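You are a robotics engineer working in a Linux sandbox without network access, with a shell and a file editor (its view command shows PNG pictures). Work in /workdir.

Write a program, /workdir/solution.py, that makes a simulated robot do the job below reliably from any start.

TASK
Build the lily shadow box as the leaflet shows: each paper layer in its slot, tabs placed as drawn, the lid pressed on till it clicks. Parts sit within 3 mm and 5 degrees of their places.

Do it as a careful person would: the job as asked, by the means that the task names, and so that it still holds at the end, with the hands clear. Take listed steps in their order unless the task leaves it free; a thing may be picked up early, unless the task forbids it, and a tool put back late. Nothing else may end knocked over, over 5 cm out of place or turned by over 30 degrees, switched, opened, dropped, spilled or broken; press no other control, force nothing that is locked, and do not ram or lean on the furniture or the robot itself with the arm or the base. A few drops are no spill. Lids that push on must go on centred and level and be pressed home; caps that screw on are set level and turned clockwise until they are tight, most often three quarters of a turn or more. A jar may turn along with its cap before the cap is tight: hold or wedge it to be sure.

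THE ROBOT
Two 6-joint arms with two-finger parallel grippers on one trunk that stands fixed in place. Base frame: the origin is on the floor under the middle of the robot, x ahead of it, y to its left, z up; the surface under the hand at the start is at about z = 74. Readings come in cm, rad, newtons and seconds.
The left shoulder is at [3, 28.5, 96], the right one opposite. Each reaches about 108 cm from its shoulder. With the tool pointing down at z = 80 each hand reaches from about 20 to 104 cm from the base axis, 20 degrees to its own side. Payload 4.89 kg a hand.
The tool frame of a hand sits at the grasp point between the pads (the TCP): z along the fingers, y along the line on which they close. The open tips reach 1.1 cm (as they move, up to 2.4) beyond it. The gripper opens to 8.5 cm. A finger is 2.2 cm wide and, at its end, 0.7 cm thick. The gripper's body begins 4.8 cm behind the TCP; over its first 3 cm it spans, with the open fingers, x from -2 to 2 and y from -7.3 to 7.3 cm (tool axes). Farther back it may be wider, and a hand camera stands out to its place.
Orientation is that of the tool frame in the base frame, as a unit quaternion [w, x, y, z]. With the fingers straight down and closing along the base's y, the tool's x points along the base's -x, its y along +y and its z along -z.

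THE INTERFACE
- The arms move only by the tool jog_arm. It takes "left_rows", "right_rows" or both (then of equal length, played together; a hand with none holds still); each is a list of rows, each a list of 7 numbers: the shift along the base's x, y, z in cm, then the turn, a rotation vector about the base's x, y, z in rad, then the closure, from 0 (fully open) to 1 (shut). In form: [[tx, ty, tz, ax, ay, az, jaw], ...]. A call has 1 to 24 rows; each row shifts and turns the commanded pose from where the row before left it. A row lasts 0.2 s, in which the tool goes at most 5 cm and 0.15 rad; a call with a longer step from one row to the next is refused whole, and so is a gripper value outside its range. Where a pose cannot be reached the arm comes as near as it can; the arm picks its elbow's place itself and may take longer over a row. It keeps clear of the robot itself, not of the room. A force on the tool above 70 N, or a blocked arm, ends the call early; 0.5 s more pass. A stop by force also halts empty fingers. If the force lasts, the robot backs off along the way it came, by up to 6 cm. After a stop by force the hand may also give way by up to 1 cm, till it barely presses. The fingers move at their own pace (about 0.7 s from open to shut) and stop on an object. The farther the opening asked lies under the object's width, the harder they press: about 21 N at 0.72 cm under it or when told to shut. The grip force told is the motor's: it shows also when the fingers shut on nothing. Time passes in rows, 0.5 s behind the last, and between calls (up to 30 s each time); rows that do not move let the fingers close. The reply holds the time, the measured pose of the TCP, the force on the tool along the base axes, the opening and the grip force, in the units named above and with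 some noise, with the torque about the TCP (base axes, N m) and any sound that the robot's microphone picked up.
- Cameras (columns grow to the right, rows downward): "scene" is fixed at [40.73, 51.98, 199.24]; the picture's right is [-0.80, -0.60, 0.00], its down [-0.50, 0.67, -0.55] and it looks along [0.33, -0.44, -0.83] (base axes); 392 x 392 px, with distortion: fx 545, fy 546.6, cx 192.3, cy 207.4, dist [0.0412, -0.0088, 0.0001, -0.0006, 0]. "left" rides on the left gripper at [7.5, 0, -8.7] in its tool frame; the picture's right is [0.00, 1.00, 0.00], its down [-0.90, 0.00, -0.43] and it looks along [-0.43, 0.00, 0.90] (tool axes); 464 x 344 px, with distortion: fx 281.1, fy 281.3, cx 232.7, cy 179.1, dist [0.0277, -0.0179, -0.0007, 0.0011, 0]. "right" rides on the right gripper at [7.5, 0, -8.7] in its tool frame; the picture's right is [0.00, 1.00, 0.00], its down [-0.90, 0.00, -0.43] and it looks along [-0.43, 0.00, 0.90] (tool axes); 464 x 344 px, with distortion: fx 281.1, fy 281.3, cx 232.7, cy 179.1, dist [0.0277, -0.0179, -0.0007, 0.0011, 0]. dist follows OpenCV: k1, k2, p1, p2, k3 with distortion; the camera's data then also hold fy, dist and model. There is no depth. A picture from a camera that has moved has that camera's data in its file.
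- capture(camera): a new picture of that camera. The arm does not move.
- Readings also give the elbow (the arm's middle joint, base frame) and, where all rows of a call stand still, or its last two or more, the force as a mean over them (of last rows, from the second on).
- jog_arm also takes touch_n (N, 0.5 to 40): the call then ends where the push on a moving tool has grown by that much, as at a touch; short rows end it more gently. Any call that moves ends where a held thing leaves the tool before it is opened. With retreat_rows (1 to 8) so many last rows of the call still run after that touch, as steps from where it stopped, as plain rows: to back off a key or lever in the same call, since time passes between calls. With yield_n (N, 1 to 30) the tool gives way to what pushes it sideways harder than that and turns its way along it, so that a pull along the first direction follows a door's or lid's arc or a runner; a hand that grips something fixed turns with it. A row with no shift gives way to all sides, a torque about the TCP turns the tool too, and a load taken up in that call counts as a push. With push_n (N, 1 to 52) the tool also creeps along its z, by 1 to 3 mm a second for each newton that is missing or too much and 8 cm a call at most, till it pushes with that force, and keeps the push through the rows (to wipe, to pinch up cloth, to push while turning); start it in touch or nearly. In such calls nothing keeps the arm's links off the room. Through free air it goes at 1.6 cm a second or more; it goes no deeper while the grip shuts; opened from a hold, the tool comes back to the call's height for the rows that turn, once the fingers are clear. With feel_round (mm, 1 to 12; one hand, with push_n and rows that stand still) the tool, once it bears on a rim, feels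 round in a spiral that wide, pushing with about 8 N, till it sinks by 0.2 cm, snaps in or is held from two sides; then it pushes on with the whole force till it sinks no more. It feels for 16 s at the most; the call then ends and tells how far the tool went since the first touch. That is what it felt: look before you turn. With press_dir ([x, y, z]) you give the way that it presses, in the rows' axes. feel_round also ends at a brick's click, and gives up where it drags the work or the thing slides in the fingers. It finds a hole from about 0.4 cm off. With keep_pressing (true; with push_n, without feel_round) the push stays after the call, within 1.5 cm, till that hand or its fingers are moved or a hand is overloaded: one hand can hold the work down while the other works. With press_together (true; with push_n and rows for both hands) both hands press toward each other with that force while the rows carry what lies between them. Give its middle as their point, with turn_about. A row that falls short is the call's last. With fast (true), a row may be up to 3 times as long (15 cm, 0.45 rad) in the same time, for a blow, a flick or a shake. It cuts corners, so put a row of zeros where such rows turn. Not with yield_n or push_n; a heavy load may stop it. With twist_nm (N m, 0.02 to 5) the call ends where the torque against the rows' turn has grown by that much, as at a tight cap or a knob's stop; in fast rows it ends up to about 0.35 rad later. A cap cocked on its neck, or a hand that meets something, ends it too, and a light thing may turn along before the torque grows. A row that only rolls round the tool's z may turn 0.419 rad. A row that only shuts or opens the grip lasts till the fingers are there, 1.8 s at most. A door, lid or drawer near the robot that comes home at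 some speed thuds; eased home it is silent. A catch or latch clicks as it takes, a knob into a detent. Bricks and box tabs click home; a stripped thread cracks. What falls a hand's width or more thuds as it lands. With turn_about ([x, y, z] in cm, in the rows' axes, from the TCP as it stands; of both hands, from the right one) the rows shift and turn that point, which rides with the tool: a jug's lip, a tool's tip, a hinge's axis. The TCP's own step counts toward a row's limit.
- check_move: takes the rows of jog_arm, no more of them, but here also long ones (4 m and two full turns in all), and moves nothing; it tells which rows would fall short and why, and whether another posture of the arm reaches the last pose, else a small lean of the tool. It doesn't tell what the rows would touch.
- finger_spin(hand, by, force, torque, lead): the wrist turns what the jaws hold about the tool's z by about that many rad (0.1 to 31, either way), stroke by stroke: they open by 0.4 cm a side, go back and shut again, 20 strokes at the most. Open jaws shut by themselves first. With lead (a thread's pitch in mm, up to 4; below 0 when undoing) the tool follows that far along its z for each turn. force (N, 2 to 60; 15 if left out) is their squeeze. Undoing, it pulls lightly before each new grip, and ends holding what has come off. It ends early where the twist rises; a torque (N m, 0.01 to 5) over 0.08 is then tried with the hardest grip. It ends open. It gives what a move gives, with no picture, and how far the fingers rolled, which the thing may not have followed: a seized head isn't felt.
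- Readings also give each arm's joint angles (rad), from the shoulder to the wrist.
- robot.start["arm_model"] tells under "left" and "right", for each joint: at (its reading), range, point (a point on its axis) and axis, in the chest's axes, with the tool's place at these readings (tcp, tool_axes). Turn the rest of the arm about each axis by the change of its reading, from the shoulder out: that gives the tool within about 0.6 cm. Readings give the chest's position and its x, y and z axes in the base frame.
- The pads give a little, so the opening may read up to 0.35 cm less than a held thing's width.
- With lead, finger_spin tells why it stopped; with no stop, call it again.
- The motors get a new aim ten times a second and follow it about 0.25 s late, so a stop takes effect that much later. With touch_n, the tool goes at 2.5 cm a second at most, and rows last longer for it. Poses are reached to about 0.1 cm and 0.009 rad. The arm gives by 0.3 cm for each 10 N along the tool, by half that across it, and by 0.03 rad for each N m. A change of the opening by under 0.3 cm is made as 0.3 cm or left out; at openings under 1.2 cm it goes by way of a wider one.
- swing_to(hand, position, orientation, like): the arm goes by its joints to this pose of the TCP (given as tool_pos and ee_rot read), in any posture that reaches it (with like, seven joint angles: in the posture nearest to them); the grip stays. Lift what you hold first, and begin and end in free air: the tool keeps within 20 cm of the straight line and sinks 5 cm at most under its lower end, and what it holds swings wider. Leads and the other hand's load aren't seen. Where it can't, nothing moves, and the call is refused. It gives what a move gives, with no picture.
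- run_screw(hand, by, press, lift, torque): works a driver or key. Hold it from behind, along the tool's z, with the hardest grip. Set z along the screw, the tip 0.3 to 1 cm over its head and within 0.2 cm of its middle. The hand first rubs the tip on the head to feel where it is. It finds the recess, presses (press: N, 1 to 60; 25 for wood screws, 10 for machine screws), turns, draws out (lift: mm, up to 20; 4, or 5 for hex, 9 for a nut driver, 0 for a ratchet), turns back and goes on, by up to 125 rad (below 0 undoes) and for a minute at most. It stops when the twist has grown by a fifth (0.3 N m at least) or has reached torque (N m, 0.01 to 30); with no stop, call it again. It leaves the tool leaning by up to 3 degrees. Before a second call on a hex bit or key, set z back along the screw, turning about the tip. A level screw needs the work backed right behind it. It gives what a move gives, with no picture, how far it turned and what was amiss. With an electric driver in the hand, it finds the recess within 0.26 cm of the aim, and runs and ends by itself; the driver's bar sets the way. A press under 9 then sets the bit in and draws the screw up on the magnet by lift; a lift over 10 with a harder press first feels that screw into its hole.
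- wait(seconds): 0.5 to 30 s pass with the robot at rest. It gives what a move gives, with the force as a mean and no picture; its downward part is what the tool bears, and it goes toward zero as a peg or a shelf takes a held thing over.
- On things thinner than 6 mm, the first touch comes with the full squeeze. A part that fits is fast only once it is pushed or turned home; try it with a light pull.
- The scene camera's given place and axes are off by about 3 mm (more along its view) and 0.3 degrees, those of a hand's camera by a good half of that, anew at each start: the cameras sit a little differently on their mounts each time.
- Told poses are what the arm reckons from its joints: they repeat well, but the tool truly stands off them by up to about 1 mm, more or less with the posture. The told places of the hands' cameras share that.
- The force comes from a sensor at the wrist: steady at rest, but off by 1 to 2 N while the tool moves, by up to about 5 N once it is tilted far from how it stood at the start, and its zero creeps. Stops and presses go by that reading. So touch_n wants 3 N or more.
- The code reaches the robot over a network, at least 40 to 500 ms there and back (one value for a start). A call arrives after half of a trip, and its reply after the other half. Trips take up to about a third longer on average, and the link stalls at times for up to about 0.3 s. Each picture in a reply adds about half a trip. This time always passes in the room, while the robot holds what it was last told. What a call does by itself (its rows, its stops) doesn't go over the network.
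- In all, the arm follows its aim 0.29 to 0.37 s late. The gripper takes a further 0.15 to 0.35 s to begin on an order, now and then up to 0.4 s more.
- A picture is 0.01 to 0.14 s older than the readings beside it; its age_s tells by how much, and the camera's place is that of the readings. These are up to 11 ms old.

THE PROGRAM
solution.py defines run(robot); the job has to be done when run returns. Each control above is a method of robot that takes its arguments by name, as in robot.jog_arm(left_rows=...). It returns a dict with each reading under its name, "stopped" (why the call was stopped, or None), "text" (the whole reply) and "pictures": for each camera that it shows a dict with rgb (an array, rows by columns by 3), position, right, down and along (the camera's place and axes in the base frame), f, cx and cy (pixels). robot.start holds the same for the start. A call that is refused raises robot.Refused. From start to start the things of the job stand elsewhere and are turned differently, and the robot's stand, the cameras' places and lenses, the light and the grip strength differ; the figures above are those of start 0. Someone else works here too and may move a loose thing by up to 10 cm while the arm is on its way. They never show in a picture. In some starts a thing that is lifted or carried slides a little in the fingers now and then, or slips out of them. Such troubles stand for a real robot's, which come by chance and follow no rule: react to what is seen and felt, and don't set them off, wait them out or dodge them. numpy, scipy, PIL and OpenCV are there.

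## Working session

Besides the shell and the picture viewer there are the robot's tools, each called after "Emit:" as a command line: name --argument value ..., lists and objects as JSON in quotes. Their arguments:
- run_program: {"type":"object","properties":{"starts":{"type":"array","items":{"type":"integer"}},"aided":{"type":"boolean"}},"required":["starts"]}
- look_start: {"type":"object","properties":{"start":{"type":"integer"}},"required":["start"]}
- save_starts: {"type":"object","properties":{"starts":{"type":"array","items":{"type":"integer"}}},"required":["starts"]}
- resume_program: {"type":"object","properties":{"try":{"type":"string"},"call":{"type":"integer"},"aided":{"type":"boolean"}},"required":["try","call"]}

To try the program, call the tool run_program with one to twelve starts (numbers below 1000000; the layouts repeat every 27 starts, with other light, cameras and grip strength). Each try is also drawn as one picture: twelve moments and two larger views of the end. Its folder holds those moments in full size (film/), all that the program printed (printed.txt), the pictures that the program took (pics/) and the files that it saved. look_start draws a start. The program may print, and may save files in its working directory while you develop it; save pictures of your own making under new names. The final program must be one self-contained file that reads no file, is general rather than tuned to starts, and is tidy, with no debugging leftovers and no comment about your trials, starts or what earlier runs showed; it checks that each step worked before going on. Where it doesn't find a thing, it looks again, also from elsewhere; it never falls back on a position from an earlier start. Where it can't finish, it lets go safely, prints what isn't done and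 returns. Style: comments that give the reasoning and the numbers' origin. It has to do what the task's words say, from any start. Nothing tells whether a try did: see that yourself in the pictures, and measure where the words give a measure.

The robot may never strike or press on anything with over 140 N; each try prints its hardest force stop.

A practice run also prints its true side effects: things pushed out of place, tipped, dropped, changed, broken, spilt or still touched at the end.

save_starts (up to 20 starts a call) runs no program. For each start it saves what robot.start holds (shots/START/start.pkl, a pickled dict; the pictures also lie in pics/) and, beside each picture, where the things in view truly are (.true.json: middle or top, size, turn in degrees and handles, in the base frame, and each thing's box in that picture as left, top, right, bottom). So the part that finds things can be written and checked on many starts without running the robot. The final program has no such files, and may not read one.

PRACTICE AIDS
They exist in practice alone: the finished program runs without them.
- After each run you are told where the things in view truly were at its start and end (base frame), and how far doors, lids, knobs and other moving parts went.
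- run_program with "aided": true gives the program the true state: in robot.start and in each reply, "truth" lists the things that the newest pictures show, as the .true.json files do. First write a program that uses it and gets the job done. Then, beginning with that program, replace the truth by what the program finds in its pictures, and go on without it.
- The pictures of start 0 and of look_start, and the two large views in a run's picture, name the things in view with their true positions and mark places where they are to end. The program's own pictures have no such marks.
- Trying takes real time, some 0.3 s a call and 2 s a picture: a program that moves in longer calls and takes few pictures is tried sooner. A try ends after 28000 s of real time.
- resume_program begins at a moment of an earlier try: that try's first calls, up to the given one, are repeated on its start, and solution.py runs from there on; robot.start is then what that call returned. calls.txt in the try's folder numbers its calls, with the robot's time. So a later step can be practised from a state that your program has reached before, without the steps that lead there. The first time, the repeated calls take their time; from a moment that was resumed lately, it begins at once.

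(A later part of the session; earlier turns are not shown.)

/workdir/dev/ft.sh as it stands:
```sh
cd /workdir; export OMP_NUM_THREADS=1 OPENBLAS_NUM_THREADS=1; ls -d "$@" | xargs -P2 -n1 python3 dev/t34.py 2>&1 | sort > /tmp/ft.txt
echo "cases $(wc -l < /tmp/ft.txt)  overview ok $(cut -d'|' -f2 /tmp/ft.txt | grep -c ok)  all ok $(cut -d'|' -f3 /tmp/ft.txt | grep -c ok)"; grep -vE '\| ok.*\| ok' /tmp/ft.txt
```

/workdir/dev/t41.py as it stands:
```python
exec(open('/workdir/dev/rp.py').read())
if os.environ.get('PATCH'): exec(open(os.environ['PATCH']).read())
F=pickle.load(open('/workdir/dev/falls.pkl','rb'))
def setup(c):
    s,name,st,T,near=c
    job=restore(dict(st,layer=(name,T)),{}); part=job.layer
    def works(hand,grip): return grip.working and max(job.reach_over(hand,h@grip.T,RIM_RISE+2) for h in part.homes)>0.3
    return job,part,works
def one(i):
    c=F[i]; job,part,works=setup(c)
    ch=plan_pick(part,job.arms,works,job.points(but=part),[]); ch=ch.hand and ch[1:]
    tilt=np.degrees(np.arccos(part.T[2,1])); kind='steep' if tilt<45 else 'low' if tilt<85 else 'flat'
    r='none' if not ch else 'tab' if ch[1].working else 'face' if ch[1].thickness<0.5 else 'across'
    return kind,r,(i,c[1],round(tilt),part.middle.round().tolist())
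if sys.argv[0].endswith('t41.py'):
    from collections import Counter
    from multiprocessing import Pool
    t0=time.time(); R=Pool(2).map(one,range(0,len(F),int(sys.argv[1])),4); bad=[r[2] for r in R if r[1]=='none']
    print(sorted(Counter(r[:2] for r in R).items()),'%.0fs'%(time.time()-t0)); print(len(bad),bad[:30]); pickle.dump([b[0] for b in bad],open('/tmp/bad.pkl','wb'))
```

```bash
cd /workdir; sed -n 331,720p src/60_job.py; cat dev/hook.py dev/drop.py dev/mk.sh
```

```text
            log('  HAND OVER FAILED',taker.width)
            raise Lost
        taker.load, taker.grip = part, grip
        giver.release(back=12)
        giver.park()
        return taker

    def fetch(self, part, rise=None):
        """Get a part that lies anyhow into a working grip; with a rise, into one that reaches so far over
        its home. Returns the arm."""

        def works(hand, grip):
            return grip.working and (rise is None or max(self.reach_over(hand, home @ grip.T, rise) for home in part.homes) > 0.3)

        arm = self.pick_up(part, works)
        for _ in range(4):
            if works(arm.name, arm.grip):
                return arm
            arm = self.hand_over(arm, works)
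        raise Lost

    def reach_over(self, hand, T, rise):
        return spare_reach(hand, self.box.T @ shifted(T, rise * Z))

    def set_down(self, arm, zones=()):
        """Put the load on a free part of the table, the tool straight down, and let it go."""
        part, tool = arm.load, frame((0, 0, 0), X, -Z)
        points = apply(tool @ inverse(arm.grip.T), part.shape.points)
        tool[:3, 3] = -np.array([*(points.min(axis=0) + points.max(axis=0))[:2] / 2, points[:, 2].min()])
        half = LID_HALF if part is self.lid and arm.grip.working else (9, 9)     # anything else will tip over
        standing = self.footprints(self.box, *self.racks, *([] if part is self.lid else [self.lid]))
        start = np.array([*apply(arm.load_pose, part.shape.middle)[:2], yaw_of(arm.T)])
        goal = on_table(plan_set_down(arm.name, tool, start, half, standing, list(zones), self.table)) @ tool
        log('  set down',part.name,goal[:3,3])
        arm.other.park()
        self.go(arm, shifted(goal, 2 * Z))
        for _ in range(2):
            if arm.T[2, 3] > goal[2, 3] + 0.2:
                arm.move(goal, shift=0.5, touch_n=6)
        part.place(arm.load_pose)
        arm.release(play=3, back=8)

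    def let_go(self):
        """Empty both hands: what is still held is set down."""
        self.rig.call("wait", seconds=1)
        for arm in self.arms.values():
            if arm.load and not arm.dropped:
                with contextlib.suppress(Lost):
                    if not arm.other.load:
                        arm.other.release(back=10)
                    self.set_down(arm)
            if arm.load:
                log('LOST',arm.load.name,arm.T[:3,3])
                arm.load.place(arm.load_pose)
                arm.release(play=3, back=3)
        for arm in self.arms.values():
            arm.move(raised(arm.name, arm.T, CLEAR_Z + 10))
            arm.park()

    # ---- making room: the arms reach only the near part of the table from straight above -----

    def slide(self, thing, path, grips, lift):
        """Move box or rack along the path, as far as one grip allows. Returns how far it went."""
        hand, grip, count = plan_slide(self.free_arms(), grips, path, self.points(but=thing))
        arm = self.arms[hand]
        log('slide',self.nm(thing),hand,count,len(path),path[0],path[-1])
        arm.other.park()
        arm.set_opening(grip.thickness + PLAY + 0.4)
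        arm.travel(raised(hand, backed(thing.T @ grip.T, 16)))
        arm.move(backed(thing.T @ grip.T, 6), shift=2, touch_n=8)
        in_place = self.locate(thing, arm)
        before = place_of(thing.T)
        if in_place and arm.grasp(thing, grip):
            poses = [shifted(T, lift * Z) @ grip.T for T in [thing.T, *on_table(path[1:count])]]
            arm.follow(poses, touch_n=20)
            arm.move(shifted(arm.T, (poses[-1][2, 3] - lift - arm.T[2, 3]) * Z), shift=0.3)
            thing.place(arm.T @ inverse(grip.T), ON_TABLE)
            arm.release(play=PLAY + 0.4 + grip.thickness - arm.width, back=6)
            self.locate(thing, arm)
        if arm.T[2, 3] < CLEAR_Z:
            arm.move(raised(hand, backed(arm.T, 10)))
        moved = place_of(thing.T) - before
        return np.array([*moved[:2], wrap(moved[2])])

    def clear_lid(self, zones):
        """Set the lid aside if it lies in one of the zones ([(place, half)]), or anyhow but flat on the table."""
        for _ in range(6):
            flat = self.lid.T[2, 2] > 0.99 and self.lid.T[2, 3] < TABLE_Z + 0.5
            if self.closed or flat and min(apart(place_of(self.lid.T), LID_HALF, *zone) for zone in zones) > 1.4:
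                return
            # A rack that is yet to be pulled nearer needs room for that, and for the hand at its side.
            later = [(place_of(rack.T) - (3, 0, 0), np.add(RACK_HALF, (7, 3))) for rack in self.racks
                     if rack.layers and rack.reach(place_of(rack.T), rack.layers) < 1]
            try:
                arm = self.fetch(self.lid)
                self.set_down(arm, zones + later)
                if self.find_again(self.lid, [arm.look()]):
                    continue
            except Lost:
                self.let_go()
            self.find_fallen(self.lid)
        raise Trouble("the lid can't be got out of the way")

    def box_reach(self, places, both):
        """The reach to spare with the layers over their slots, for the hands on their sides. It is
        better if both hands reach, as either may have to bring a layer that has fallen."""
        over = {name: on_table(places) @ shifted(in_box(name), (RIM_RISE + 2.5) * Z) @ tab_grips(name)[0].T for name in TABS}
        spares = np.min([[posture(hand, T).spare + 1 for hand in SIDE] for T in over.values()], axis=0)
        return np.min([spares.min(axis=0) if both else spares.max(axis=0)]
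                      + [spare_reach(rack.hand, over[name]) for rack in self.racks for name in rack.layers], axis=0)

    def bring_box(self):
        """Draw the box to where the hands reach it."""
        for _ in range(6):
            start = place_of(self.box.T)
            for both in (True, False):
                if self.box_reach(start, both) > 1.3 and abs(np.cos(start[2])) < 0.6:
                    return
                path = plan_box(start, lambda places: self.box_reach(places, both), self.footprints(*self.racks), self.table)
                if path is not None:
                    break
            else:
                break
            if self.lid not in [arm.load for arm in self.arms.values()]:
                self.clear_lid([(place, BAND_HALF) for place in path[::-2]] + [(path[-1], np.add(BAND_HALF, 2))])
            self.slide(self.box, path, box_grips(), lift=0.5)
        raise Trouble("the box can't be brought within reach")

    def pull_rack(self, rack, path):
        self.clear_lid([(place, RACK_HALF) for place in path[::-2]])
        outer = [grip for grip in rack_grips() if (rack.T @ grip.T)[1, 2] * SIDE[rack.hand] < 0]
        rack.pulled += self.slide(rack, path, outer, lift=0)

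    def bring_rack(self, rack, name):
        """If the layer is out of reach, pull the rack so near that all in it are within."""
        for _ in range(5):
            start = place_of(rack.T)
            if rack.reach(start, [name]) > 0.7:
                return
            others = self.footprints(self.box, *(other for other in self.racks if other is not rack))
            self.pull_rack(rack, plan_drag(start, lambda places: rack.reach(places, rack.layers), others, self.table))
        raise Trouble("a rack can't be brought within reach")

    def put_rack_back(self, rack):
        for _ in range(4):
            if np.hypot(*rack.pulled[:2]) < 2 and abs(rack.pulled[2]) < 0.2:
                return
            start = place_of(rack.T)
            self.pull_rack(rack, fine_path(start, start - rack.pulled))
        raise Trouble("a rack is not back in its place")

    # ---- building ----------------------------------------------------------------------------

    def watch_pose(self, arm):
        """From here a hand sees the rim and, between its open fingers, the face of what is held over it."""
        middle = self.box.T[:3, 3] + BOX_HEIGHT * Z
        return looking(arm.name, middle + (-26, 7 * arm.side, 16), middle + 3 * Z)

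    def calibrate(self):
        """Fit the cameras' mounts to the box as seen with the wrists rolled to several angles."""
        views = []
        for arm in self.arms.values():
            arm.other.park()
            arm.set_opening(FULL_OPEN)
            arm.camera.mount = Guess(np.eye(4), MOUNT)
            views += [arm.look(raised(arm.name, self.box.T @ frame((2 * sign, 0, 26), sign * X, -Z))) for sign in (1, -1)]
            views.append(arm.look(self.watch_pose(arm)))
        found = self.find_again(self.box, views)
        for arm in self.arms.values():
            arm.camera.mount = Guess(arm.camera.mount.T)
        if not found:
            raise Trouble("the box is not where it was put")
        self.face_window(views)

    def hold_over_box(self, arm, T):
        """Carry the load to T in the box's frame, and sight both. If the box has been moved, follow it."""
        watcher = arm.other
        for _ in range(4):
            watcher.park()
            self.go(arm, raised(arm.name, self.box.T @ T @ arm.grip.T), margin=2)
            watcher.set_opening(FULL_OPEN)
            watcher.travel(self.watch_pose(watcher))
            last = self.box.T
            self.sight_over_box(arm)
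            if self.box.support > FOUND and gap(last, self.box.T)[0] < 1:
                return
            self.box.place(last)
            self.locate(self.box, watcher)
            self.bring_box()
            if not arm.load:
                raise Lost
        raise Trouble("the box doesn't stay in its place")

    def off_home(self, part, T):
        """How far a part at T is from home, along its own axes, at its worst corners."""
        corners = all_of(*np.transpose(part.shape.solids[0]))
        offs = [apply(inverse(self.box.T @ home) @ T, corners) - corners for home in part.homes]
        return min((off[np.abs(off).argmax(axis=0), range(3)] for off in offs), key=np.linalg.norm)

    def lies_home(self, part):
        return np.abs(self.off_home(part, part.T)).max() < 0.4

    def is_home(self, part):
        """Whether both hands' cameras, from where they are, show the part in its place in the box."""
        views = [arm.look() for arm in self.arms.values()]
        if not self.find_again(self.box, views):
            return False
        home = min((self.box.T @ home for home in part.homes), key=lambda T: gap(T, part.T)[1])
        if part is self.layer:
            shows = tab_shows(part.name, home, views, [self.box, *self.layers_in_box()])
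            log('  home?',part.name,'%.2f'%shows,self.off(part,home))
            return shows > TAB_SHOWS
        part.place(home, (0.4, 0.4, 0.4, 0.005, 0.005, 0.01))
        fit(views, [part], reaches=(6, 4, 3, 2, 1.5, 1.5))
        log('  home?',part.name,'%.2f %.0f'%(part.support,part.seen),self.off_home(part,part.T))
        return part.support > FOUND and self.lies_home(part)

    def take_from_rack(self, rack, name):
        """Returns the arm that has lifted the layer out of its rack."""
        grip = tab_grips(name)[0]
        for _ in range(6):
            self.bring_rack(rack, name)
            arm = self.arms[rack.hand]
            arm.other.park()
            arm.set_opening(grip.thickness + PLAY + 0.4)
            arm.travel(raised(arm.name, backed(rack.T @ rack.layers[name] @ grip.T, 4)))
            if self.locate(rack, arm):
                break
        else:
            raise Trouble("a rack doesn't stay in its place")
        slant = next((slant for slant in (0, 0.3, 0.6) if rack.reach(place_of(rack.T), [name], slant) > 0.7), 1)
        way = [rack.T @ T for T in out_of_rack(name, rack.layers[name], slant)]
        self.layer = Part(name, LAYERS[name], rack.T @ rack.layers.pop(name), [in_box(name)], layer_grips(name))
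        if not arm.grasp(self.layer, grip):
            raise Lost
        arm.load, arm.grip = self.layer, grip
        log('took',name,slant,arm.width)
        arm.move(way[1], shift=1)
        arm.move(way[2], shift=3)
        return arm

    def insert_layer(self, arm):
        """Bring the layer's foot over its slot, feel it in, look whether it is in the right one, and
        lower it till it stands."""
        layer, home = arm.load, arm.load.homes[0]

        def over(rise):
            return self.box.T @ shifted(home, rise * Z) @ arm.grip.T

        def off():
            return self.off_home(layer, arm.load_pose)

        self.hold_over_box(arm, shifted(home, (RIM_RISE + 3.9) * Z))
        for _ in range(6):
            arm.move(over(RIM_RISE + 2.5))
            arm.move(over(RIM_RISE + 0.6), shift=1, touch_n=5)
            self.sight_over_box(arm)
            for _ in range(5):
                log('    off',off())
                if abs(off()[0]) < 0.06 and abs(off()[2]) < 0.1:
                    break
                arm.move(over(RIM_RISE + 0.6), touch_n=8)
            arm.move(shifted(arm.T, -2.2 * Z), shift=0.3, touch_n=5)
            log('    entered',off(),arm.force)
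            self.sight_over_box(arm)
            if off()[1] < RIM_RISE - 0.8 and abs(off()[2]) < 0.35:
                break
            arm.move(shifted(arm.T, (RIM_RISE + 1 - off()[1]) * Z), shift=1)
        else:
            raise Lost
        arm.other.move(backed(arm.other.T, 11))
        for _ in range(4):
            arm.move(over(-0.15), shift=0.6, touch_n=6)
            log('    down',off(),arm.force)
            if off()[1] < 0.3:
                break
        layer.place(arm.load_pose)
        arm.release(play=0.9, back=8)
        arm.set_opening(FULL_OPEN)

    def build_in(self, name):
        rack = next(rack for rack in self.racks if name in rack.layers)
        for _ in range(7):
            with contextlib.suppress(Lost):
                self.insert_layer(self.fetch(self.layer, RIM_RISE + 2) if self.layer else self.take_from_rack(rack, name))
                if self.is_home(self.layer):
                    break
            self.let_go()
            self.find_fallen(self.layer)
            if self.lies_home(self.layer):
                break
        else:
            raise Trouble(f"the {name} layer doesn't go into its slot")
        self.built.append(name)
        self.layer = None

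    def press_lid(self, arm):
        """Set the lid on the box, centred and level, and press it home. Returns whether it clicked."""
        seat = max(SEATS, key=lambda T: min(self.reach_over(arm.name, T @ arm.grip.T, 3.5), 2)
                   - 0.1 * abs(posture(arm.name, self.box.T @ T @ arm.grip.T).roll - posture(arm.name, arm.T).roll))

        def over(rise):
            return self.box.T @ shifted(seat, rise * Z) @ arm.grip.T

        def height():
            return arm.T[2, 3] - over(0)[2, 3]

        self.hold_over_box(arm, shifted(seat, 4.7 * Z))
        clicked = False
        for push in (25, 30, 35, 35):       # it snaps at about 15 N
            arm.move(over(3))
            for _ in range(3):
                arm.move(over(1.3), shift=1, touch_n=5)
                self.sight_over_box(arm)
            arm.move(over(1.3))
            for _ in range(3):
                if height() > 0.35:
                    arm.move(over(-0.2), shift=0.3, touch_n=6)
            log('  lid touch',height(),arm.force)
            if height() < 0.5:              # else it stands on the rim, 0.8 cm up
                arm.jog(np.zeros((10, 6)), push_n=push, press_dir=[0, 0, -1])
                clicked = any(sound in self.rig.reply["text"] for sound in ("snap", "click")) or self.lid_holds(arm)
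                log('  lid pressed',height(),arm.force,clicked)
            if clicked:
                self.lid.place(self.box.T @ seat)
                arm.release(play=3, back=8)
                arm.set_opening(FULL_OPEN)
                break
        return clicked

    def lid_holds(self, arm):
        """A light pull: a lid that is fast takes the box's 4.5 N along."""
        start = arm.T
        arm.move(shifted(start, 0.9 * Z), shift=0.3)
        arm.jog(np.zeros((3, 6)))
        pull = arm.force[2]
        arm.move(shifted(start, 0.4 * Z), shift=0.3, touch_n=10)
        return pull < -3.5

    def close_lid(self):
        for _ in range(7):
            clicked = False
            with contextlib.suppress(Lost):
                clicked = self.press_lid(self.fetch(self.lid, 3))
                if clicked and self.is_home(self.lid):
                    break
            self.let_go()
            self.find_fallen(self.lid)
            if clicked and self.lies_home(self.lid):
                break
        else:
            raise Trouble("the lid doesn't go on")
        self.closed = True

    def build(self):
        self.survey()
        self.bring_box()
        self.calibrate()
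        for name in TABS:
            self.build_in(name)
        self.close_lid()
        for rack in self.racks:
            self.put_rack_back(rack)


def run(robot):
    job = Job(robot)
    try:
        job.build()
    except (Trouble, robot.Refused) as trouble:
        left = [f"{name} layer" for name in TABS if name not in job.built] + ["lid"] * (not job.closed)
        print(f"Not done: {trouble}. Not in place: {', '.join(left) or 'no part'}.")
    job.let_go()
# ---- development hooks (not part of the final program) ----
import pickle,sys,traceback,os
np.set_printoptions(precision=2, suppress=True, linewidth=200)
SPY=None
LOG=open("log.txt","w") if os.getcwd()!="/workdir" else None
def log(*a): print("%3d"%SPY.n,*a,flush=True,file=LOG)
class Spy:
    def __init__(s,r): s.r=r; s.start=r.start; s.Refused=r.Refused; s.shots=[]; s.last=r.start; s.truth=r.start.get('truth'); s.n=0; s.known={}; s.states=[]
    def __getattr__(s,k):
        f=getattr(s.r,k)
        def g(**a):
            r=f(**a); s.n+=1
            if k=='capture':
                s.truth=r.get('truth')
                fr=sys._getframe(2); tag=fr.f_code.co_name+'<'+fr.f_back.f_code.co_name
                s.shots.append(dict(r['pictures'][a['camera']],cam=a['camera'],tag=tag,call=s.n,truth=r.get('truth'),read={k:v for k,v in s.last.items() if k not in('pictures','text','arm_model','truth')}))
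                for t in s.truth or []:
                    n=t['name']
                    if 'rack' in n: n='rack '+('left' if t['centre'][1]>-3 else 'right')
                    o=s.known.get(n)
                    if o and (np.linalg.norm(np.subtract(o['centre'],t['centre']))>1 or abs(o['tilt']-t['tilt'])>5) and not(n.endswith('layer') and t['tilt']<4) and t['centre'][2]<89.5: log('      TRUTH',n,o['centre'],'->',t['centre'],t['yaw'],t['tilt'])
                    s.known[n]=t
            elif k!='check_move':
                s.last=r
                if r['stopped'] and 'as much as was asked' not in r['stopped']: log('   [stopped: %s]'%r['stopped'][:110])
                for l in r['text'].split('\n'):
                    if not l.startswith('stopped') and any(w in l for w in ('out of reach','sound','heard','clear of','click','thud','short')): log('   [%s]'%l[:200])
            return r
        return g
    def save(s): pickle.dump(s.shots,open('shots.pkl','wb')); pickle.dump(s.states,open('states.pkl','wb'))
def trueT(t):
    c=np.array(t['centre']); T=pose(c,np.radians(t['yaw'])*Z)
    if 'layer' in t['name']: return T@pose((0,0,6.8))@UPRIGHT
    return T@pose((0,0,-t['size'][2]/2))
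def _nm(self,b): return 'shadow box' if b is self.box else 'shadow box lid' if b is self.lid else 'rack '+b.hand
def _err(self,b):
    t=SPY.known.get(_nm(self,b))
    if not t: return ''
    d=place_of(b.T)-place_of(trueT(t)); d[2]=np.degrees(wrap(2*d[2])/2); return 'err %s'%d
def _off(self,p,T):
    t=SPY.known.get('shadow box lid' if p is self.lid else p.name.split()[0]+' paper layer')
    if not t: return ''
    tilt=np.degrees(np.arccos(np.clip(T[2,2 if p is self.lid else 1],-1,1)))
    return 'ERR %s tilt %.0f/%.0f'%(apply(T,p.shape.middle)-t['centre'],tilt,t['tilt'])
Job.nm=_nm; Job.err=_err; Job.off=_off
def _state(job):
    return dict(call=SPY.n,shots=len(SPY.shots),box=job.box.T,lid=job.lid.T,table=job.table,built=list(job.built),closed=job.closed,layer=job.layer and (job.layer.name,job.layer.T),
                racks=[(r.T,dict(r.layers),r.pulled.copy()) for r in job.racks],cams={n:(a.camera.mount.T,a.camera.table_tint,a.closure) for n,a in job.arms.items()})
def _keep(name):
    f=getattr(Job,name)
    def g(self,*a,**k):
        SPY.states.append((name,_state(self))); return f(self,*a,**k)
    setattr(Job,name,g)
for _n in ('find_fallen','pick_up','build_in','close_lid'): _keep(_n)
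_run=run
def run(robot):
    global SPY
    SPY=Spy(robot)
    try: _run(SPY)
    except Exception: traceback.print_exc(file=sys.stdout)
    finally: SPY.save()
# ---- practice harness: lets go of the load at a random point of a carry ----
_jog=Arm.jog
DROP=dict(left=None,load=None,rng=None,count=0)
P_LAYER,P_LID,FAR=0.55,0.5,50
def jog(self,rows,**o):
    D=DROP
    if D['rng'] is None: D['rng']=np.random.default_rng(int(abs(SPY.start['left_tool_pos'][0]*1e2+SPY.start['pictures']['left']['rgb'].sum()))+SEED)
    if not (self.load or self.other.load): D['load']=None
    if self.load and not self.other.load:
        if D['load'] is not self.load:
            first=D.get('last') is not self.load; D['load']=D['last']=self.load
            p=(P_LID if self.load.name=='lid' else P_LAYER)*(1 if first else 0.2)
            D['left']=D['rng'].uniform(1.5,FAR if D['rng'].random()<0.35 or self.load.name=='lid' else 16) if D['rng'].random()<p else 1e9
        rows=np.array(rows,float); way=np.cumsum(np.linalg.norm(rows[:,:3],axis=1))
        if way[-1]>D['left'] and 'push_n' not in o:
            k=int(np.argmax(way>D['left']))+1; D['left']=1e9
            _jog(self,rows[:k],**o)
            self.closure=float(np.clip(1-(self.width+3)/8.5,0,1)); _jog(self,np.zeros((1,6))); self.closure=1.0
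            load,self.load=self.load,None; _jog(self,np.zeros((1,6))); self.load=load
            log('TEST DROP',load.name,self.T[:3,3],'width',self.width)
            raise Lost
        D['left']-=way[-1]
    return _jog(self,rows,**o)
Arm.jog=jog
cd /workdir; cat src/[1-9]*.py dev/hook.py > solution.py; python3 -c "exec(open('solution.py').read())"
```

```bash
cd /workdir; sh dev/mk.sh; export OMP_NUM_THREADS=1; (timeout 560 python3 dev/dry.py > /tmp/dry.txt 2>&1 &) ; timeout 560 sh dev/ft.sh runs/017_* runs/018_* runs/019_* > /tmp/ft.txt 2>&1; sleep 5; cat /tmp/dry.txt | tail -40; tail -30 /tmp/ft.txt
```

```text
0 ok box [ 66. -12. -90.] slides ['b37/37'] lid 1 over 0 [] [] 10s
1 ok box [ 73.   0. -90.] slides ['b23/23'] lid 1 over 0 [] [] 10s
2 ok box [ 73.   0. -90.] slides ['b19/19'] lid 1 over 0 [] [] 11s
3 ok box [ 73.  -0. -90.] slides ['b27/27'] lid 1 over 0 [] [] 10s
4 ok box [74.  2. 90.] slides ['b21/21'] lid 1 over 0 [] [] 10s
5 ok box [74.  2. 90.] slides ['b21/21', 'r12/12', 'r12/12'] lid 1 over 0 [] [] 7s
6 ok box [73.  0. 90.] slides ['b9/9', 'r4/4', 'r4/4'] lid 0 over 0 [] [] 7s
7 ok box [74.  2. 90.] slides ['b23/23', 'r8/8', 'r8/8'] lid 1 over 0 [] [] 14s
8 ok box [ 73.   2. -90.] slides ['b25/25'] lid 1 over 0 [] [] 7s
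9 ok box [68.  8. 90.] slides ['b27/27', 'r12/12', 'r12/12'] lid 1 over 0 [] [] 9s
10 ok box [74.  2. 90.] slides ['b19/19', 'r12/12', 'r12/12'] lid 1 over 0 [] [] 9s
11 ok box [ 70.  -4. -90.] slides ['b25/25'] lid 1 over 0 [] [] 11s
12 ok box [ 73.  -0. -90.] slides ['b33/33'] lid 1 over 0 [] [] 11s
13 ok box [74.  2. 90.] slides ['b25/25'] lid 1 over 0 [] [] 12s
14 ok box [ 73.   0. -90.] slides ['b26/26'] lid 1 over 0 [] [] 9s
15 ok box [70. -4. 90.] slides ['b29/29'] lid 1 over 0 [] [] 13s
16 ok box [71. -2. 90.] slides ['b19/19', 'r11/11', 'r11/11'] lid 1 over 0 [] [] 12s
17 ok box [74.  2. 90.] slides ['b21/21', 'r13/13', 'r13/13'] lid 1 over 0 [] [] 14s
18 ok box [73.  0. 90.] slides ['b21/21'] lid 1 over 0 [] [] 12s
19 ok box [ 73.   0. -90.] slides ['b13/13', 'r9/9', 'r7/7', 'r9/9', 'r7/7'] lid 1 over 0 [] [] 9s
20 ok box [73. -0. 90.] slides ['b25/25', 'r5/5', 'r5/5', 'r5/5', 'r5/5'] lid 1 over 0 [] [] 14s
21 ok box [74.  2. 90.] slides ['b35/35', 'r7/7', 'r7/7'] lid 1 over 0 [] [] 13s
22 ok box [71.  6. 90.] slides ['b25/25', 'r7/7', 'r7/7', 'r7/7', 'r7/7'] lid 1 over 0 [] [] 8s
23 ok box [ 72.  -2. -90.] slides ['b35/35'] lid 1 over 0 [] [] 9s
24 ok box [73.  4. 90.] slides ['b23/23', 'r8/8', 'r13/13', 'r8/8', 'r13/13'] lid 1 over 0 [] [] 11s
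25 ok box [73.  4. 90.] slides ['b23/23', 'r5/5', 'r17/17', 'r5/5', 'r17/17'] lid 2 over 0 [] [] 8s
26 ok box [73.  4. 90.] slides ['b15/44', 'b31/31'] lid 1 over 0 [] [] 11s
019_start10 728 black  tilt  17 | miss  e 41.1 tilt   0 0.00 sup 0.35 3.1s | miss  e 41.1 tilt   0 0.00 sup 0.23 5.0s
019_start12  31 lid    tilt   0 | ok    e 0.3 tilt   0 2.19 sup 1.00 5.5s | ok    e 0.3 tilt   0 2.36 sup 1.00 8.9s
019_start12 124 cream  tilt  97 | ok    e 0.2 tilt  95 1.68 sup 0.99 2.7s | ok    e 0.1 tilt  96 1.96 sup 0.96 6.8s
019_start13  31 lid    tilt   0 | ok    e 0.1 tilt   0 2.15 sup 1.00 4.5s | ok    e 0.1 tilt   0 2.36 sup 1.00 8.1s
019_start13 138 blue   tilt   2 | ok    e 0.0 tilt   2 1.34 sup 0.83 2.2s | ok    e 0.1 tilt   2 1.50 sup 0.85 3.8s
019_start13 211 teal   tilt  77 | ok    e 0.2 tilt  76 1.56 sup 0.86 2.6s | ok    e 0.2 tilt  77 1.79 sup 0.87 5.5s
019_start13 461 lid    tilt   0 | ok    e 0.1 tilt   0 2.06 sup 1.00 4.6s | ok    e 0.1 tilt   0 2.14 sup 1.00 5.6s
019_start13 503 lid    tilt   0 | ok    e 0.1 tilt   0 2.03 sup 1.00 5.2s | ok    e 0.1 tilt   0 2.17 sup 0.99 5.5s
019_start13 643 lid    tilt 180 | ok    e 0.3 tilt 179 1.16 sup 1.00 1.8s | ok    e 0.2 tilt 179 1.53 sup 0.92 3.7s
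019_start14  80 cream  tilt   7 | ok    e 0.3 tilt   6 1.34 sup 0.79 3.2s | ok    e 0.2 tilt   6 1.48 sup 0.89 4.6s
019_start14 150 blue   tilt  51 | ok    e 0.3 tilt  51 1.23 sup 0.93 1.6s | ok    e 0.2 tilt  51 1.56 sup 0.89 2.9s
019_start14 207 blue   tilt  48 | ok    e 0.2 tilt  47 1.72 sup 0.87 1.9s | ok    e 0.2 tilt  47 1.83 sup 0.87 3.3s
019_start15  28 lid    tilt   0 | ok    e 0.3 tilt   0 2.14 sup 1.00 3.7s | ok    e 0.3 tilt   0 2.36 sup 1.00 5.7s
019_start15 113 cream  tilt   3 | ok    e 0.3 tilt   3 1.67 sup 0.98 1.7s | ok    e 0.2 tilt   3 1.46 sup 0.83 4.1s
019_start15 341 green  tilt   3 | ok    e 0.5 tilt   3 1.47 sup 0.87 1.6s | ok    e 0.1 tilt   3 1.61 sup 0.93 2.6s
019_start15 411 black  tilt  90 | ok    e 0.2 tilt  90 1.45 sup 0.94 1.9s | ok    e 0.1 tilt  89 1.60 sup 0.95 3.3s
019_start4  29 lid    tilt   0 | ok    e 0.2 tilt   0 2.21 sup 1.00 3.7s | ok    e 0.2 tilt   0 2.36 sup 1.00 5.8s
019_start4 121 cream  tilt   7 | ok    e 0.1 tilt   7 1.74 sup 0.93 1.8s | ok    e 0.1 tilt   7 1.74 sup 0.91 4.2s
019_start4 228 blue   tilt  66 | ok    e 0.4 tilt  65 1.70 sup 0.90 1.8s | ok    e 0.1 tilt  65 2.05 sup 0.92 3.2s
019_start4 367 teal   tilt 104 | ok    e 0.2 tilt 104 1.49 sup 0.87 1.8s | ok    e 0.1 tilt 104 1.90 sup 0.90 2.9s
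019_start4 405 teal   tilt  92 | ok    e 0.2 tilt  92 1.59 sup 0.93 1.8s | ok    e 0.2 tilt  92 1.82 sup 0.88 3.1s
019_start4 494 pink   tilt   7 | ok    e 0.2 tilt   6 1.54 sup 0.93 1.7s | ok    e 0.1 tilt   6 1.55 sup 0.90 2.8s
019_start4 666 green  tilt  90 | miss  e 98.1 tilt   0 0.00 sup 0.14 1.5s | miss  e 98.1 tilt   0 0.00 sup 0.09 2.3s
019_start9  30 lid    tilt   0 | ok    e 0.2 tilt   0 2.11 sup 1.00 2.7s | ok    e 0.2 tilt   0 2.35 sup 1.00 4.5s
019_start9 118 cream  tilt  90 | ok    e 0.1 tilt  90 1.81 sup 0.97 2.1s | ok    e 0.1 tilt  89 2.06 sup 0.94 4.4s
019_start9 297 teal   tilt   3 | ok    e 0.1 tilt   3 1.17 sup 0.91 1.5s | ok    e 0.1 tilt   3 1.59 sup 0.94 2.7s
019_start9 369 pink   tilt   6 | ok    e 0.4 tilt   6 1.56 sup 0.86 1.8s | ok    e 0.2 tilt   6 1.62 sup 0.86 2.9s
019_start9 440 red    tilt   6 | ok    e 0.1 tilt   6 1.46 sup 0.82 1.6s | ok    e 0.1 tilt   6 1.52 sup 0.84 2.7s
019_start9 535 green  tilt   4 | ok    e 0.2 tilt   4 1.59 sup 0.95 1.6s | ok    e 0.1 tilt   4 1.51 sup 0.89 2.7s
019_start9 643 lid    tilt   0 | ok    e 0.2 tilt   0 1.25 sup 1.00 1.6s | ok    e 0.1 tilt   0 2.25 sup 1.00 3.4s
```

```bash
cd /workdir; grep -v "| ok .*| ok " /tmp/ft.txt; wc -l /tmp/ft.txt; export OMP_NUM_THREADS=1; timeout 500 python3 dev/t41.py 3 2>&1 | tail -15
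```

```text
cases 75  overview ok 69  all ok 71
grep: /tmp/ft.txt: input file is also the output
0.6s
018_start4 226 teal   tilt  21 | WRONG e 0.8 tilt  84 1.01 sup 0.75 1.8s | ok    e 0.3 tilt  21 1.14 sup 0.80 5.3s
018_start8 300 teal   tilt  79 | miss  e 3.8 tilt   0 0.00 sup 0.77 3.5s | miss  e 3.8 tilt   0 0.00 sup 0.78 5.1s
019_start0 291 pink   tilt   3 | WRONG e 0.7 tilt   4 1.25 sup 0.91 1.8s | ok    e 0.3 tilt   3 1.53 sup 0.87 5.2s
019_start0 398 red    tilt  90 | miss  e 81.4 tilt   0 0.00 sup 0.33 2.4s | miss  e 81.4 tilt   0 0.00 sup 0.41 3.1s
019_start10 728 black  tilt  17 | miss  e 41.1 tilt   0 0.00 sup 0.35 3.1s | miss  e 41.1 tilt   0 0.00 sup 0.23 5.0s
019_start4 666 green  tilt  90 | miss  e 98.1 tilt   0 0.00 sup 0.14 1.5s | miss  e 98.1 tilt   0 0.00 sup 0.09 2.3s
77 /tmp/ft.txt
[(('flat', 'across'), 50), (('low', 'across'), 20), (('low', 'tab'), 9), (('steep', 'across'), 16), (('steep', 'face'), 18), (('steep', 'tab'), 26)] 142s
0 []
```

```bash
cd /workdir; sh dev/mk.sh; (cat dev/drop.py; echo "SEED=2") >> solution.py
```

```text
(no output)
```

Emit:
run_program --starts '[12,13,14,16,17,19,20,25]' --aided true

```text
start 12: the program ran to its end; ended at 1424 s after 733 calls; force stops 0; side effects: none; picture: runs/020_start12/film.png
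truly, at the start (base frame, cm): shadow box middle [96.5, -7.7, 80.4], turned -33.0 degrees; black paper layer middle [79.2, -26.3, 81.6], turned -96.0 degrees; green paper layer middle [83.0, 22.4, 81.6], turned -109.0 degrees; yellow paper layer middle [91.1, -27.6, 81.6], turned -96.0 degrees; red paper layer middle [72.0, 26.1, 81.6], turned -109.0 degrees; pink paper layer middle [85.2, -27.0, 81.6], turned -96.0 degrees; teal paper layer middle [88.7, 20.5, 81.6], turned -109.0 degrees; blue paper layer middle [77.7, 24.2, 81.6], turned -109.0 degrees; cream paper layer middle [73.2, -25.7, 81.6], turned -96.0 degrees; shadow box lid middle [73.0, -4.3, 76.9], turned 72.0 degrees; slotted rack middle [80.3, 23.3, 75.1], turned -109.0 degrees
truly, at the end (base frame, cm): shadow box middle [72.5, -0.2, 80.4], turned -90.0 degrees; black paper layer middle [79.2, -26.3, 81.6], turned -96.0 degrees; green paper layer middle [94.6, 45.1, 81.6], turned -93.0 degrees; yellow paper layer middle [71.2, -0.2, 81.8], turned -90.0 degrees; red paper layer middle [72.0, -0.3, 81.8], turned -90.0 degrees; pink paper layer middle [72.9, -0.2, 81.8], turned -90.0 degrees; teal paper layer middle [73.9, -0.3, 81.8], turned -90.0 degrees; blue paper layer middle [74.7, -0.3, 81.8], turned -90.0 degrees; cream paper layer middle [75.6, -0.2, 81.8], turned -90.0 degrees; shadow box lid middle [77.8, -46.0, 76.9], turned 0.0 degrees
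Not done: the box or a rack is no longer to be seen. Not in place: green layer, black layer, lid.

start 13: the program ran to its end; ended at 1882 s after 949 calls; force stops 0; side effects: none; picture: runs/020_start13/film.png
truly, at the start (base frame, cm): shadow box middle [92.6, 5.3, 80.4], turned 60.0 degrees; black paper layer middle [79.0, -30.0, 81.6], turned -101.0 degrees; green paper layer middle [77.1, 27.4, 81.6], turned -122.0 degrees; yellow paper layer middle [90.8, -32.2, 81.6], turned -101.0 degrees; red paper layer middle [67.3, 33.6, 81.6], turned -122.0 degrees; pink paper layer middle [84.9, -31.1, 81.6], turned -101.0 degrees; teal paper layer middle [82.2, 24.2, 81.6], turned -122.0 degrees; blue paper layer middle [72.4, 30.4, 81.6], turned -122.0 degrees; cream paper layer middle [73.1, -28.9, 81.6], turned -101.0 degrees; shadow box lid middle [73.7, 2.8, 76.9], turned -102.0 degrees
truly, at the end (base frame, cm): shadow box middle [73.1, 2.0, 80.4], turned 90.0 degrees; shadow box lid middle [73.1, 2.0, 88.9], turned -90.0 degrees; slotted rack middle [74.8, 28.9, 75.1], turned -122.0 degrees

start 14: the program ran to its end; ended at 1089 s after 563 calls; force stops 0; side effects: none; picture: runs/020_start14/film.png
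truly, at the start (base frame, cm): shadow box middle [91.9, 4.0, 80.4], turned -113.0 degrees; black paper layer middle [79.4, -21.8, 81.6], turned -58.0 degrees; green paper layer middle [78.2, 26.9, 81.6], turned -88.0 degrees; yellow paper layer middle [89.6, -15.5, 81.6], turned -58.0 degrees; red paper layer middle [66.6, 26.6, 81.6], turned -88.0 degrees; pink paper layer middle [84.5, -18.7, 81.6], turned -58.0 degrees; teal paper layer middle [84.2, 27.1, 81.6], turned -88.0 degrees; blue paper layer middle [72.6, 26.7, 81.6], turned -88.0 degrees; cream paper layer middle [74.3, -24.9, 81.6], turned -58.0 degrees; shadow box lid middle [68.0, 7.7, 76.9], turned -103.0 degrees; slotted rack middle [81.8, -20.3, 75.1], turned -58.0 degrees
truly, at the end (base frame, cm): shadow box middle [72.4, 2.1, 80.4], turned -90.0 degrees; black paper layer middle [69.2, 2.1, 81.8], turned -90.0 degrees; green paper layer middle [70.2, 2.1, 81.8], turned -90.0 degrees; shadow box lid middle [72.4, 2.1, 88.9], turned 90.0 degrees

start 16: the program ran to its end; ended at 1221 s after 575 calls; force stops 0; side effects: none; picture: runs/020_start16/film.png
truly, at the start (base frame, cm): shadow box middle [83.8, -6.7, 80.4], turned 69.0 degrees; black paper layer middle [77.6, -29.5, 81.6], turned -84.0 degrees; green paper layer middle [91.8, 18.4, 81.6], turned -76.0 degrees; yellow paper layer middle [89.6, -28.3, 81.6], turned -84.0 degrees; red paper layer middle [80.6, 15.7, 81.6], turned -76.0 degrees; pink paper layer middle [83.6, -28.9, 81.6], turned -84.0 degrees; teal paper layer middle [97.7, 19.9, 81.6], turned -76.0 degrees; blue paper layer middle [86.5, 17.1, 81.6], turned -76.0 degrees; cream paper layer middle [71.7, -30.1, 81.6],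 turned -84.0 degrees; shadow box lid middle [68.6, 0.4, 76.9], turned -79.0 degrees
truly, at the end (base frame, cm): shadow box middle [71.3, -2.1, 80.4], turned 90.0 degrees; shadow box lid middle [71.3, -2.1, 88.9], turned -90.0 degrees

start 17: the program ran to its end; ended at 1397 s after 638 calls; force stops 0; side effects: none; picture: runs/020_start17/film.png
truly, at the start (base frame, cm): shadow box middle [88.9, 4.0, 80.4], turned 87.0 degrees; black paper layer middle [87.3, -18.8, 81.6], turned -94.0 degrees; green paper layer middle [80.2, 29.1, 81.6], turned -88.0 degrees; yellow paper layer middle [99.3, -19.7, 81.6], turned -94.0 degrees; red paper layer middle [68.7, 28.7, 81.6], turned -88.0 degrees; pink paper layer middle [93.3, -19.2, 81.6], turned -94.0 degrees; teal paper layer middle [86.2, 29.3, 81.6], turned -88.0 degrees; blue paper layer middle [74.7, 28.9, 81.6], turned -88.0 degrees; cream paper layer middle [81.3, -18.3, 81.6], turned -94.0 degrees; shadow box lid middle [72.1, -0.2, 76.9], turned 136.0 degrees; slotted rack middle [77.4, 29.0, 75.1], turned -88.0 degrees
truly, at the end (base frame, cm): shadow box middle [73.5, 2.0, 80.4], turned 89.0 degrees; shadow box lid middle [73.5, 2.0, 88.9], turned 89.0 degrees

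start 19: the program ran to its end; ended at 841 s after 371 calls; force stops 0; side effects: none; picture: runs/020_start19/film.png
truly, at the start (base frame, cm): shadow box middle [81.9, -1.2, 80.4], turned -93.0 degrees; black paper layer middle [82.9, -22.1, 81.6], turned -94.0 degrees; green paper layer middle [91.1, 22.8, 81.6], turned -85.0 degrees; yellow paper layer middle [94.9, -23.0, 81.6], turned -94.0 degrees; red paper layer middle [79.6, 21.8, 81.6], turned -85.0 degrees; pink paper layer middle [88.9, -22.6, 81.6], turned -94.0 degrees; teal paper layer middle [97.1, 23.3, 81.6], turned -85.0 degrees; blue paper layer middle [85.5, 22.3, 81.6], turned -85.0 degrees; cream paper layer middle [76.9, -21.7, 81.6], turned -94.0 degrees; shadow box lid middle [67.1, 1.9, 76.9], turned -112.0 degrees; slotted rack middle [88.3, 22.5, 75.1], turned -85.0 degrees
truly, at the end (base frame, cm): shadow box middle [73.3, 0.2, 80.4], turned -90.0 degrees; black paper layer middle [82.4, -20.4, 81.6], turned -89.0 degrees; green paper layer middle [84.4, 23.1, 81.6], turned -85.0 degrees; yellow paper layer middle [94.6, -20.1, 81.6], turned -89.0 degrees; red paper layer middle [73.1, 22.0, 81.6], turned -85.0 degrees; pink paper layer middle [88.6, -20.2, 81.6], turned -89.0 degrees; teal paper layer middle [74.7, 0.2, 81.8], turned -90.0 degrees; blue paper layer middle [75.5, 0.3, 81.8], turned -90.0 degrees; cream paper layer middle [76.5, 0.3, 81.8], turned -90.0 degrees; shadow box lid middle [68.5, 50.1, 76.9], turned -90.0 degrees
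Not done: a rack can't be brought within reach. Not in place: pink layer, red layer, yellow layer, green layer, black layer, lid.

start 20: the program ran to its end; ended at 1145 s after 567 calls; force stops 0; side effects: none; picture: runs/020_start20/film.png
truly, at the start (base frame, cm): shadow box middle [90.6, -6.2, 80.4], turned 151.0 degrees; black paper layer middle [83.0, -31.4, 81.6], turned -70.0 degrees; green paper layer middle [88.0, 22.2, 81.6], turned -84.0 degrees; yellow paper layer middle [94.3, -27.4, 81.6], turned -70.0 degrees; red paper layer middle [76.5, 21.0, 81.6], turned -84.0 degrees; pink paper layer middle [88.7, -29.4, 81.6], turned -70.0 degrees; teal paper layer middle [93.9, 22.9, 81.6], turned -84.0 degrees; blue paper layer middle [82.4, 21.6, 81.6], turned -84.0 degrees; cream paper layer middle [77.4, -33.5, 81.6], turned -70.0 degrees; shadow box lid middle [69.2, -8.4, 76.9], turned 179.0 degrees; slotted rack middle [85.6, -30.5, 75.1], turned -70.0 degrees
truly, at the end (base frame, cm): shadow box middle [72.2, -0.2, 80.4], turned 90.0 degrees; black paper layer middle [83.1, -31.4, 81.6], turned -70.0 degrees; green paper layer middle [84.6, 23.6, 81.6], turned -84.0 degrees; yellow paper layer middle [94.4, -27.3, 81.6], turned -70.0 degrees; red paper layer middle [73.5, 22.4, 81.6], turned -84.0 degrees; pink paper layer middle [88.7, -29.4, 81.6], turned -70.0 degrees; teal paper layer middle [86.8, 23.9, 81.3], turned -83.0 degrees; shadow box lid middle [72.7, 48.0, 76.9], turned 180.0 degrees
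Not done: the teal layer can't be picked up. Not in place: teal layer, pink layer, red layer, yellow layer, green layer, black layer, lid.

start 25: the program ran to its end; ended at 865 s after 322 calls; force stops 0; side effects: none; picture: runs/020_start25/film.png
truly, at the start (base frame, cm): shadow box middle [89.5, 6.1, 80.4], turned 149.0 degrees; black paper layer middle [89.9, -15.1, 81.6], turned -93.0 degrees; green paper layer middle [89.1, 34.0, 81.6], turned -75.0 degrees; yellow paper layer middle [101.9, -15.7, 81.6], turned -93.0 degrees; red paper layer middle [77.9, 31.0, 81.6], turned -75.0 degrees; pink paper layer middle [95.9, -15.4, 81.6], turned -93.0 degrees; teal paper layer middle [94.9, 35.5, 81.6], turned -75.0 degrees; blue paper layer middle [83.7, 32.5, 81.6], turned -75.0 degrees; cream paper layer middle [83.9, -14.8, 81.6], turned -93.0 degrees; shadow box lid middle [73.3, 5.0, 76.9], turned 91.0 degrees
truly, at the end (base frame, cm): shadow box middle [72.2, 3.9, 80.4], turned 90.0 degrees; black paper layer middle [90.1, -15.1, 81.6], turned -93.0 degrees; green paper layer middle [89.1, 34.0, 81.6], turned -75.0 degrees; yellow paper layer middle [102.0, -15.7, 81.6], turned -93.0 degrees; red paper layer middle [77.9, 31.0, 81.6], turned -75.0 degrees; pink paper layer middle [96.0, -15.4, 81.6], turned -93.0 degrees; teal paper layer middle [94.9, 35.5, 81.6], turned -75.0 degrees; blue paper layer middle [83.7, 32.5, 81.6], turned -75.0 degrees; cream paper layer middle [84.2, -13.1, 76.3], turned -88.0 degrees; shadow box lid middle [73.5, -43.9, 76.9], turned 90.0 degrees
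Not done: the cream layer can't be picked up. Not in place: cream layer, blue layer, teal layer, pink layer, red layer, yellow layer, green layer, black layer, lid.
```

```bash
cd /workdir; cat dev/sum.sh; echo; tail -45 runs/020_start12/log.txt | cut -c1-190
```

```text
for d in "$@"; do echo "=== $d"; grep -E "LOST|DROP|FAILED|NO GRIP|rake|fallen|pick |hand over|set down|sideways|stopped|go: no|reach|TRUTH (shadow box \[|rack)|in slot\? [a-z]* [0-9]* 0.[2-9]|home\? [a-z]* (-|0.[012])" $d/log.txt | sed -E 's/ +/ /g; s/([0-9]\.[0-9])[0-9]+/\1/g; s/\[ /[/g; s/ \]/]/g' | awk '$2=="fallen"{f=$0; next} {if(f)print f; f=""; print} END{if(f)print f}' | cut -c1-125; done

628      cand 0.76 sup 0.84 seen 2039 overlap 0 True ERR [ 1.75 -0.05  0.08] tilt 92/90
628      cand 0.76 sup 0.92 seen 2208 overlap 0 True ERR [-0.05 -0.04  0.12] tilt 88/90
628      cand 0.71 sup 0.92 seen 2193 overlap 0 True ERR [-0.05 -0.04  0.12] tilt 88/90
628      cand 0.55 sup 0.56 seen 1368 overlap 8 True ERR [-0.21  0.26  0.43] tilt 92/90
628      cand 0.55 sup 0.81 seen 1928 overlap 0 True ERR [-0.05 -0.04  0.12] tilt 88/90
628      cand 1.11 sup 0.92 seen 2203 overlap 0 True ERR [-0.05 -0.03  0.12] tilt 88/90
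628      cand 0.00 sup 0.36 seen 352 overlap 17 False ERR [-13.44  12.05   6.46] tilt 10/90
628   fallen red 2.07 sup 0.92 [ 86.15 -13.14  74.72] ERR [-0.05 -0.04  0.12] tilt 88/90
628   pick red right thick 0.9 drawback 2.5 cost 8.2 [-1.65 -2.25 -1.7 ] lean 0.06
632   confirm red 0.97 482 [-0.01  0.04 -0.    0.02  0.   -0.  ] ERR [-0.09 -0.02  0.14] tilt 90/90
635   lift cost 0.7 [ 1.74  2.42  4.77  0.15 -0.04  0.19]
635   lift [2.41 1.1  3.81] [ 0.15 -0.04  0.19] 0.88
636   hand over [ 83.5   0.  101. ] lean 0.98 0.75 to 0.4 0.0 True
644   sight red 0 0.96 [] [ 0.05 -0.1   0.17 -0.   -0.    0.  ] ERR [-0.    0.06  0.18] tilt 42/43
661   sight red 0 0.95 ['0.97'] [ 0.06  0.    0.02 -0.   -0.01 -0.  ] ERR [-0.05 -0.05  0.1 ] tilt 1/1
665   sight red 0 0.92 ['0.99'] [-0.03  0.    0.03 -0.   -0.   -0.  ] ERR [ 0.04 -0.01  0.03] tilt 0/0
665     off [-0.04 12.32  0.13]
666     off [ 0.03 12.45 -0.07]
667     entered [ 0.01 10.25 -0.07] [-0.7  0.1 -0.2]
669   sight red 0 0.90 ['0.99'] [-0.    0.   -0.01 -0.   -0.   -0.  ] ERR [ 0.05 -0.05  0.07] tilt 0/0
671     down [ 0.06  0.09 -0.02] [-0.6 -0.4  4.3]
678   find shadow box [72.44 -0.26 -1.58] moved 0.04 sup 0.97 seen 1519 err [-0.06 -0.06 -0.36]
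678   home? red 0.86 ERR [-0.01  0.05 -0.  ] tilt 0/0
685   find rack right [ 81.6  -26.28  -1.69] moved 0.63 sup 0.92 seen 556 err [-0.3   0.32 -0.56]
688 took yellow 0.3 0.38
694   sight yellow 0 0.97 ['0.98'] [0.24 0.   0.12 0.   0.01 0.  ] ERR [-0.01 -0.09  0.09] tilt 1/1
698   sight yellow 0 0.95 ['1.00'] [ 0.01  0.    0.07 -0.    0.    0.  ] ERR [ 0.06 -0.1   0.06] tilt 0/0
698     off [ 0.05 12.38 -0.03]
699     entered [ 0.03 10.15  0.04] [-0.6  0.1 -0.5]
701   sight yellow 0 0.87 ['1.00'] [ 0.02  0.   -0.03 -0.   -0.    0.  ] ERR [ 0.01 -0.09  0.06] tilt 0/0
703     down [-0.07  0.04 -0.1 ] [-0.9  0.1  4. ]
710   find shadow box [72.42 -0.26 -1.58] moved 0.05 sup 0.99 seen 1448 err [-0.08 -0.06 -0.3 ]
710   home? yellow 0.73 ERR [-0.13 -0.06  0.01] tilt 0/0
716   find rack left [80.63 23.41 -1.89] moved 0.03 sup 0.00 seen 0 err [-11.37 -21.79 -15.31]
716   find rack left [67.63 24.39 -2.75] moved 13.00 sup 0.04 seen 17 err [-24.37 -20.81 -64.41]
716   find rack left [70.66 24.93 -3.09] moved 10.05 sup 0.07 seen 33 err [-21.34 -20.27 -83.8 ]
716   find rack left [70.6  31.44 -2.24] moved 12.82 sup 0.00 seen 0 err [-21.4  -13.76 -35.21]
718   find rack left [80.6  23.42 -1.89] moved 0.00 sup 0.00 seen 0 err [-11.4  -21.78 -15.21]
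718   find rack left [64.44 15.56  3.1 ] moved 17.96 sup 0.10 seen 48 err [-27.56 -29.64 -89.54]
718   find rack left [67.12 14.65  3.  ] moved 16.08 sup 0.06 seen 26 err [-24.88 -30.55  84.9 ]
718   find rack left [77.12 11.39 -3.11] moved 12.52 sup 0.00 seen 1 err [-14.88 -33.81 -85.28]
730   find rack left [80.11 21.97 -1.93] moved 1.53 sup 0.00 seen 5 err [-11.89 -23.23 -17.55]
730   find rack left [88.25 34.3  -3.1 ] moved 13.31 sup 0.11 seen 81 err [ -3.75 -10.9  -84.79]
730   find rack left [85.92 35.88 -1.24] moved 13.56 sup 0.03 seen 21 err [-6.08 -9.32 21.83]
730   find rack left [90.71 33.67 -2.85] moved 14.41 sup 0.08 seen 56 err [ -1.29 -11.53 -70.33]
```

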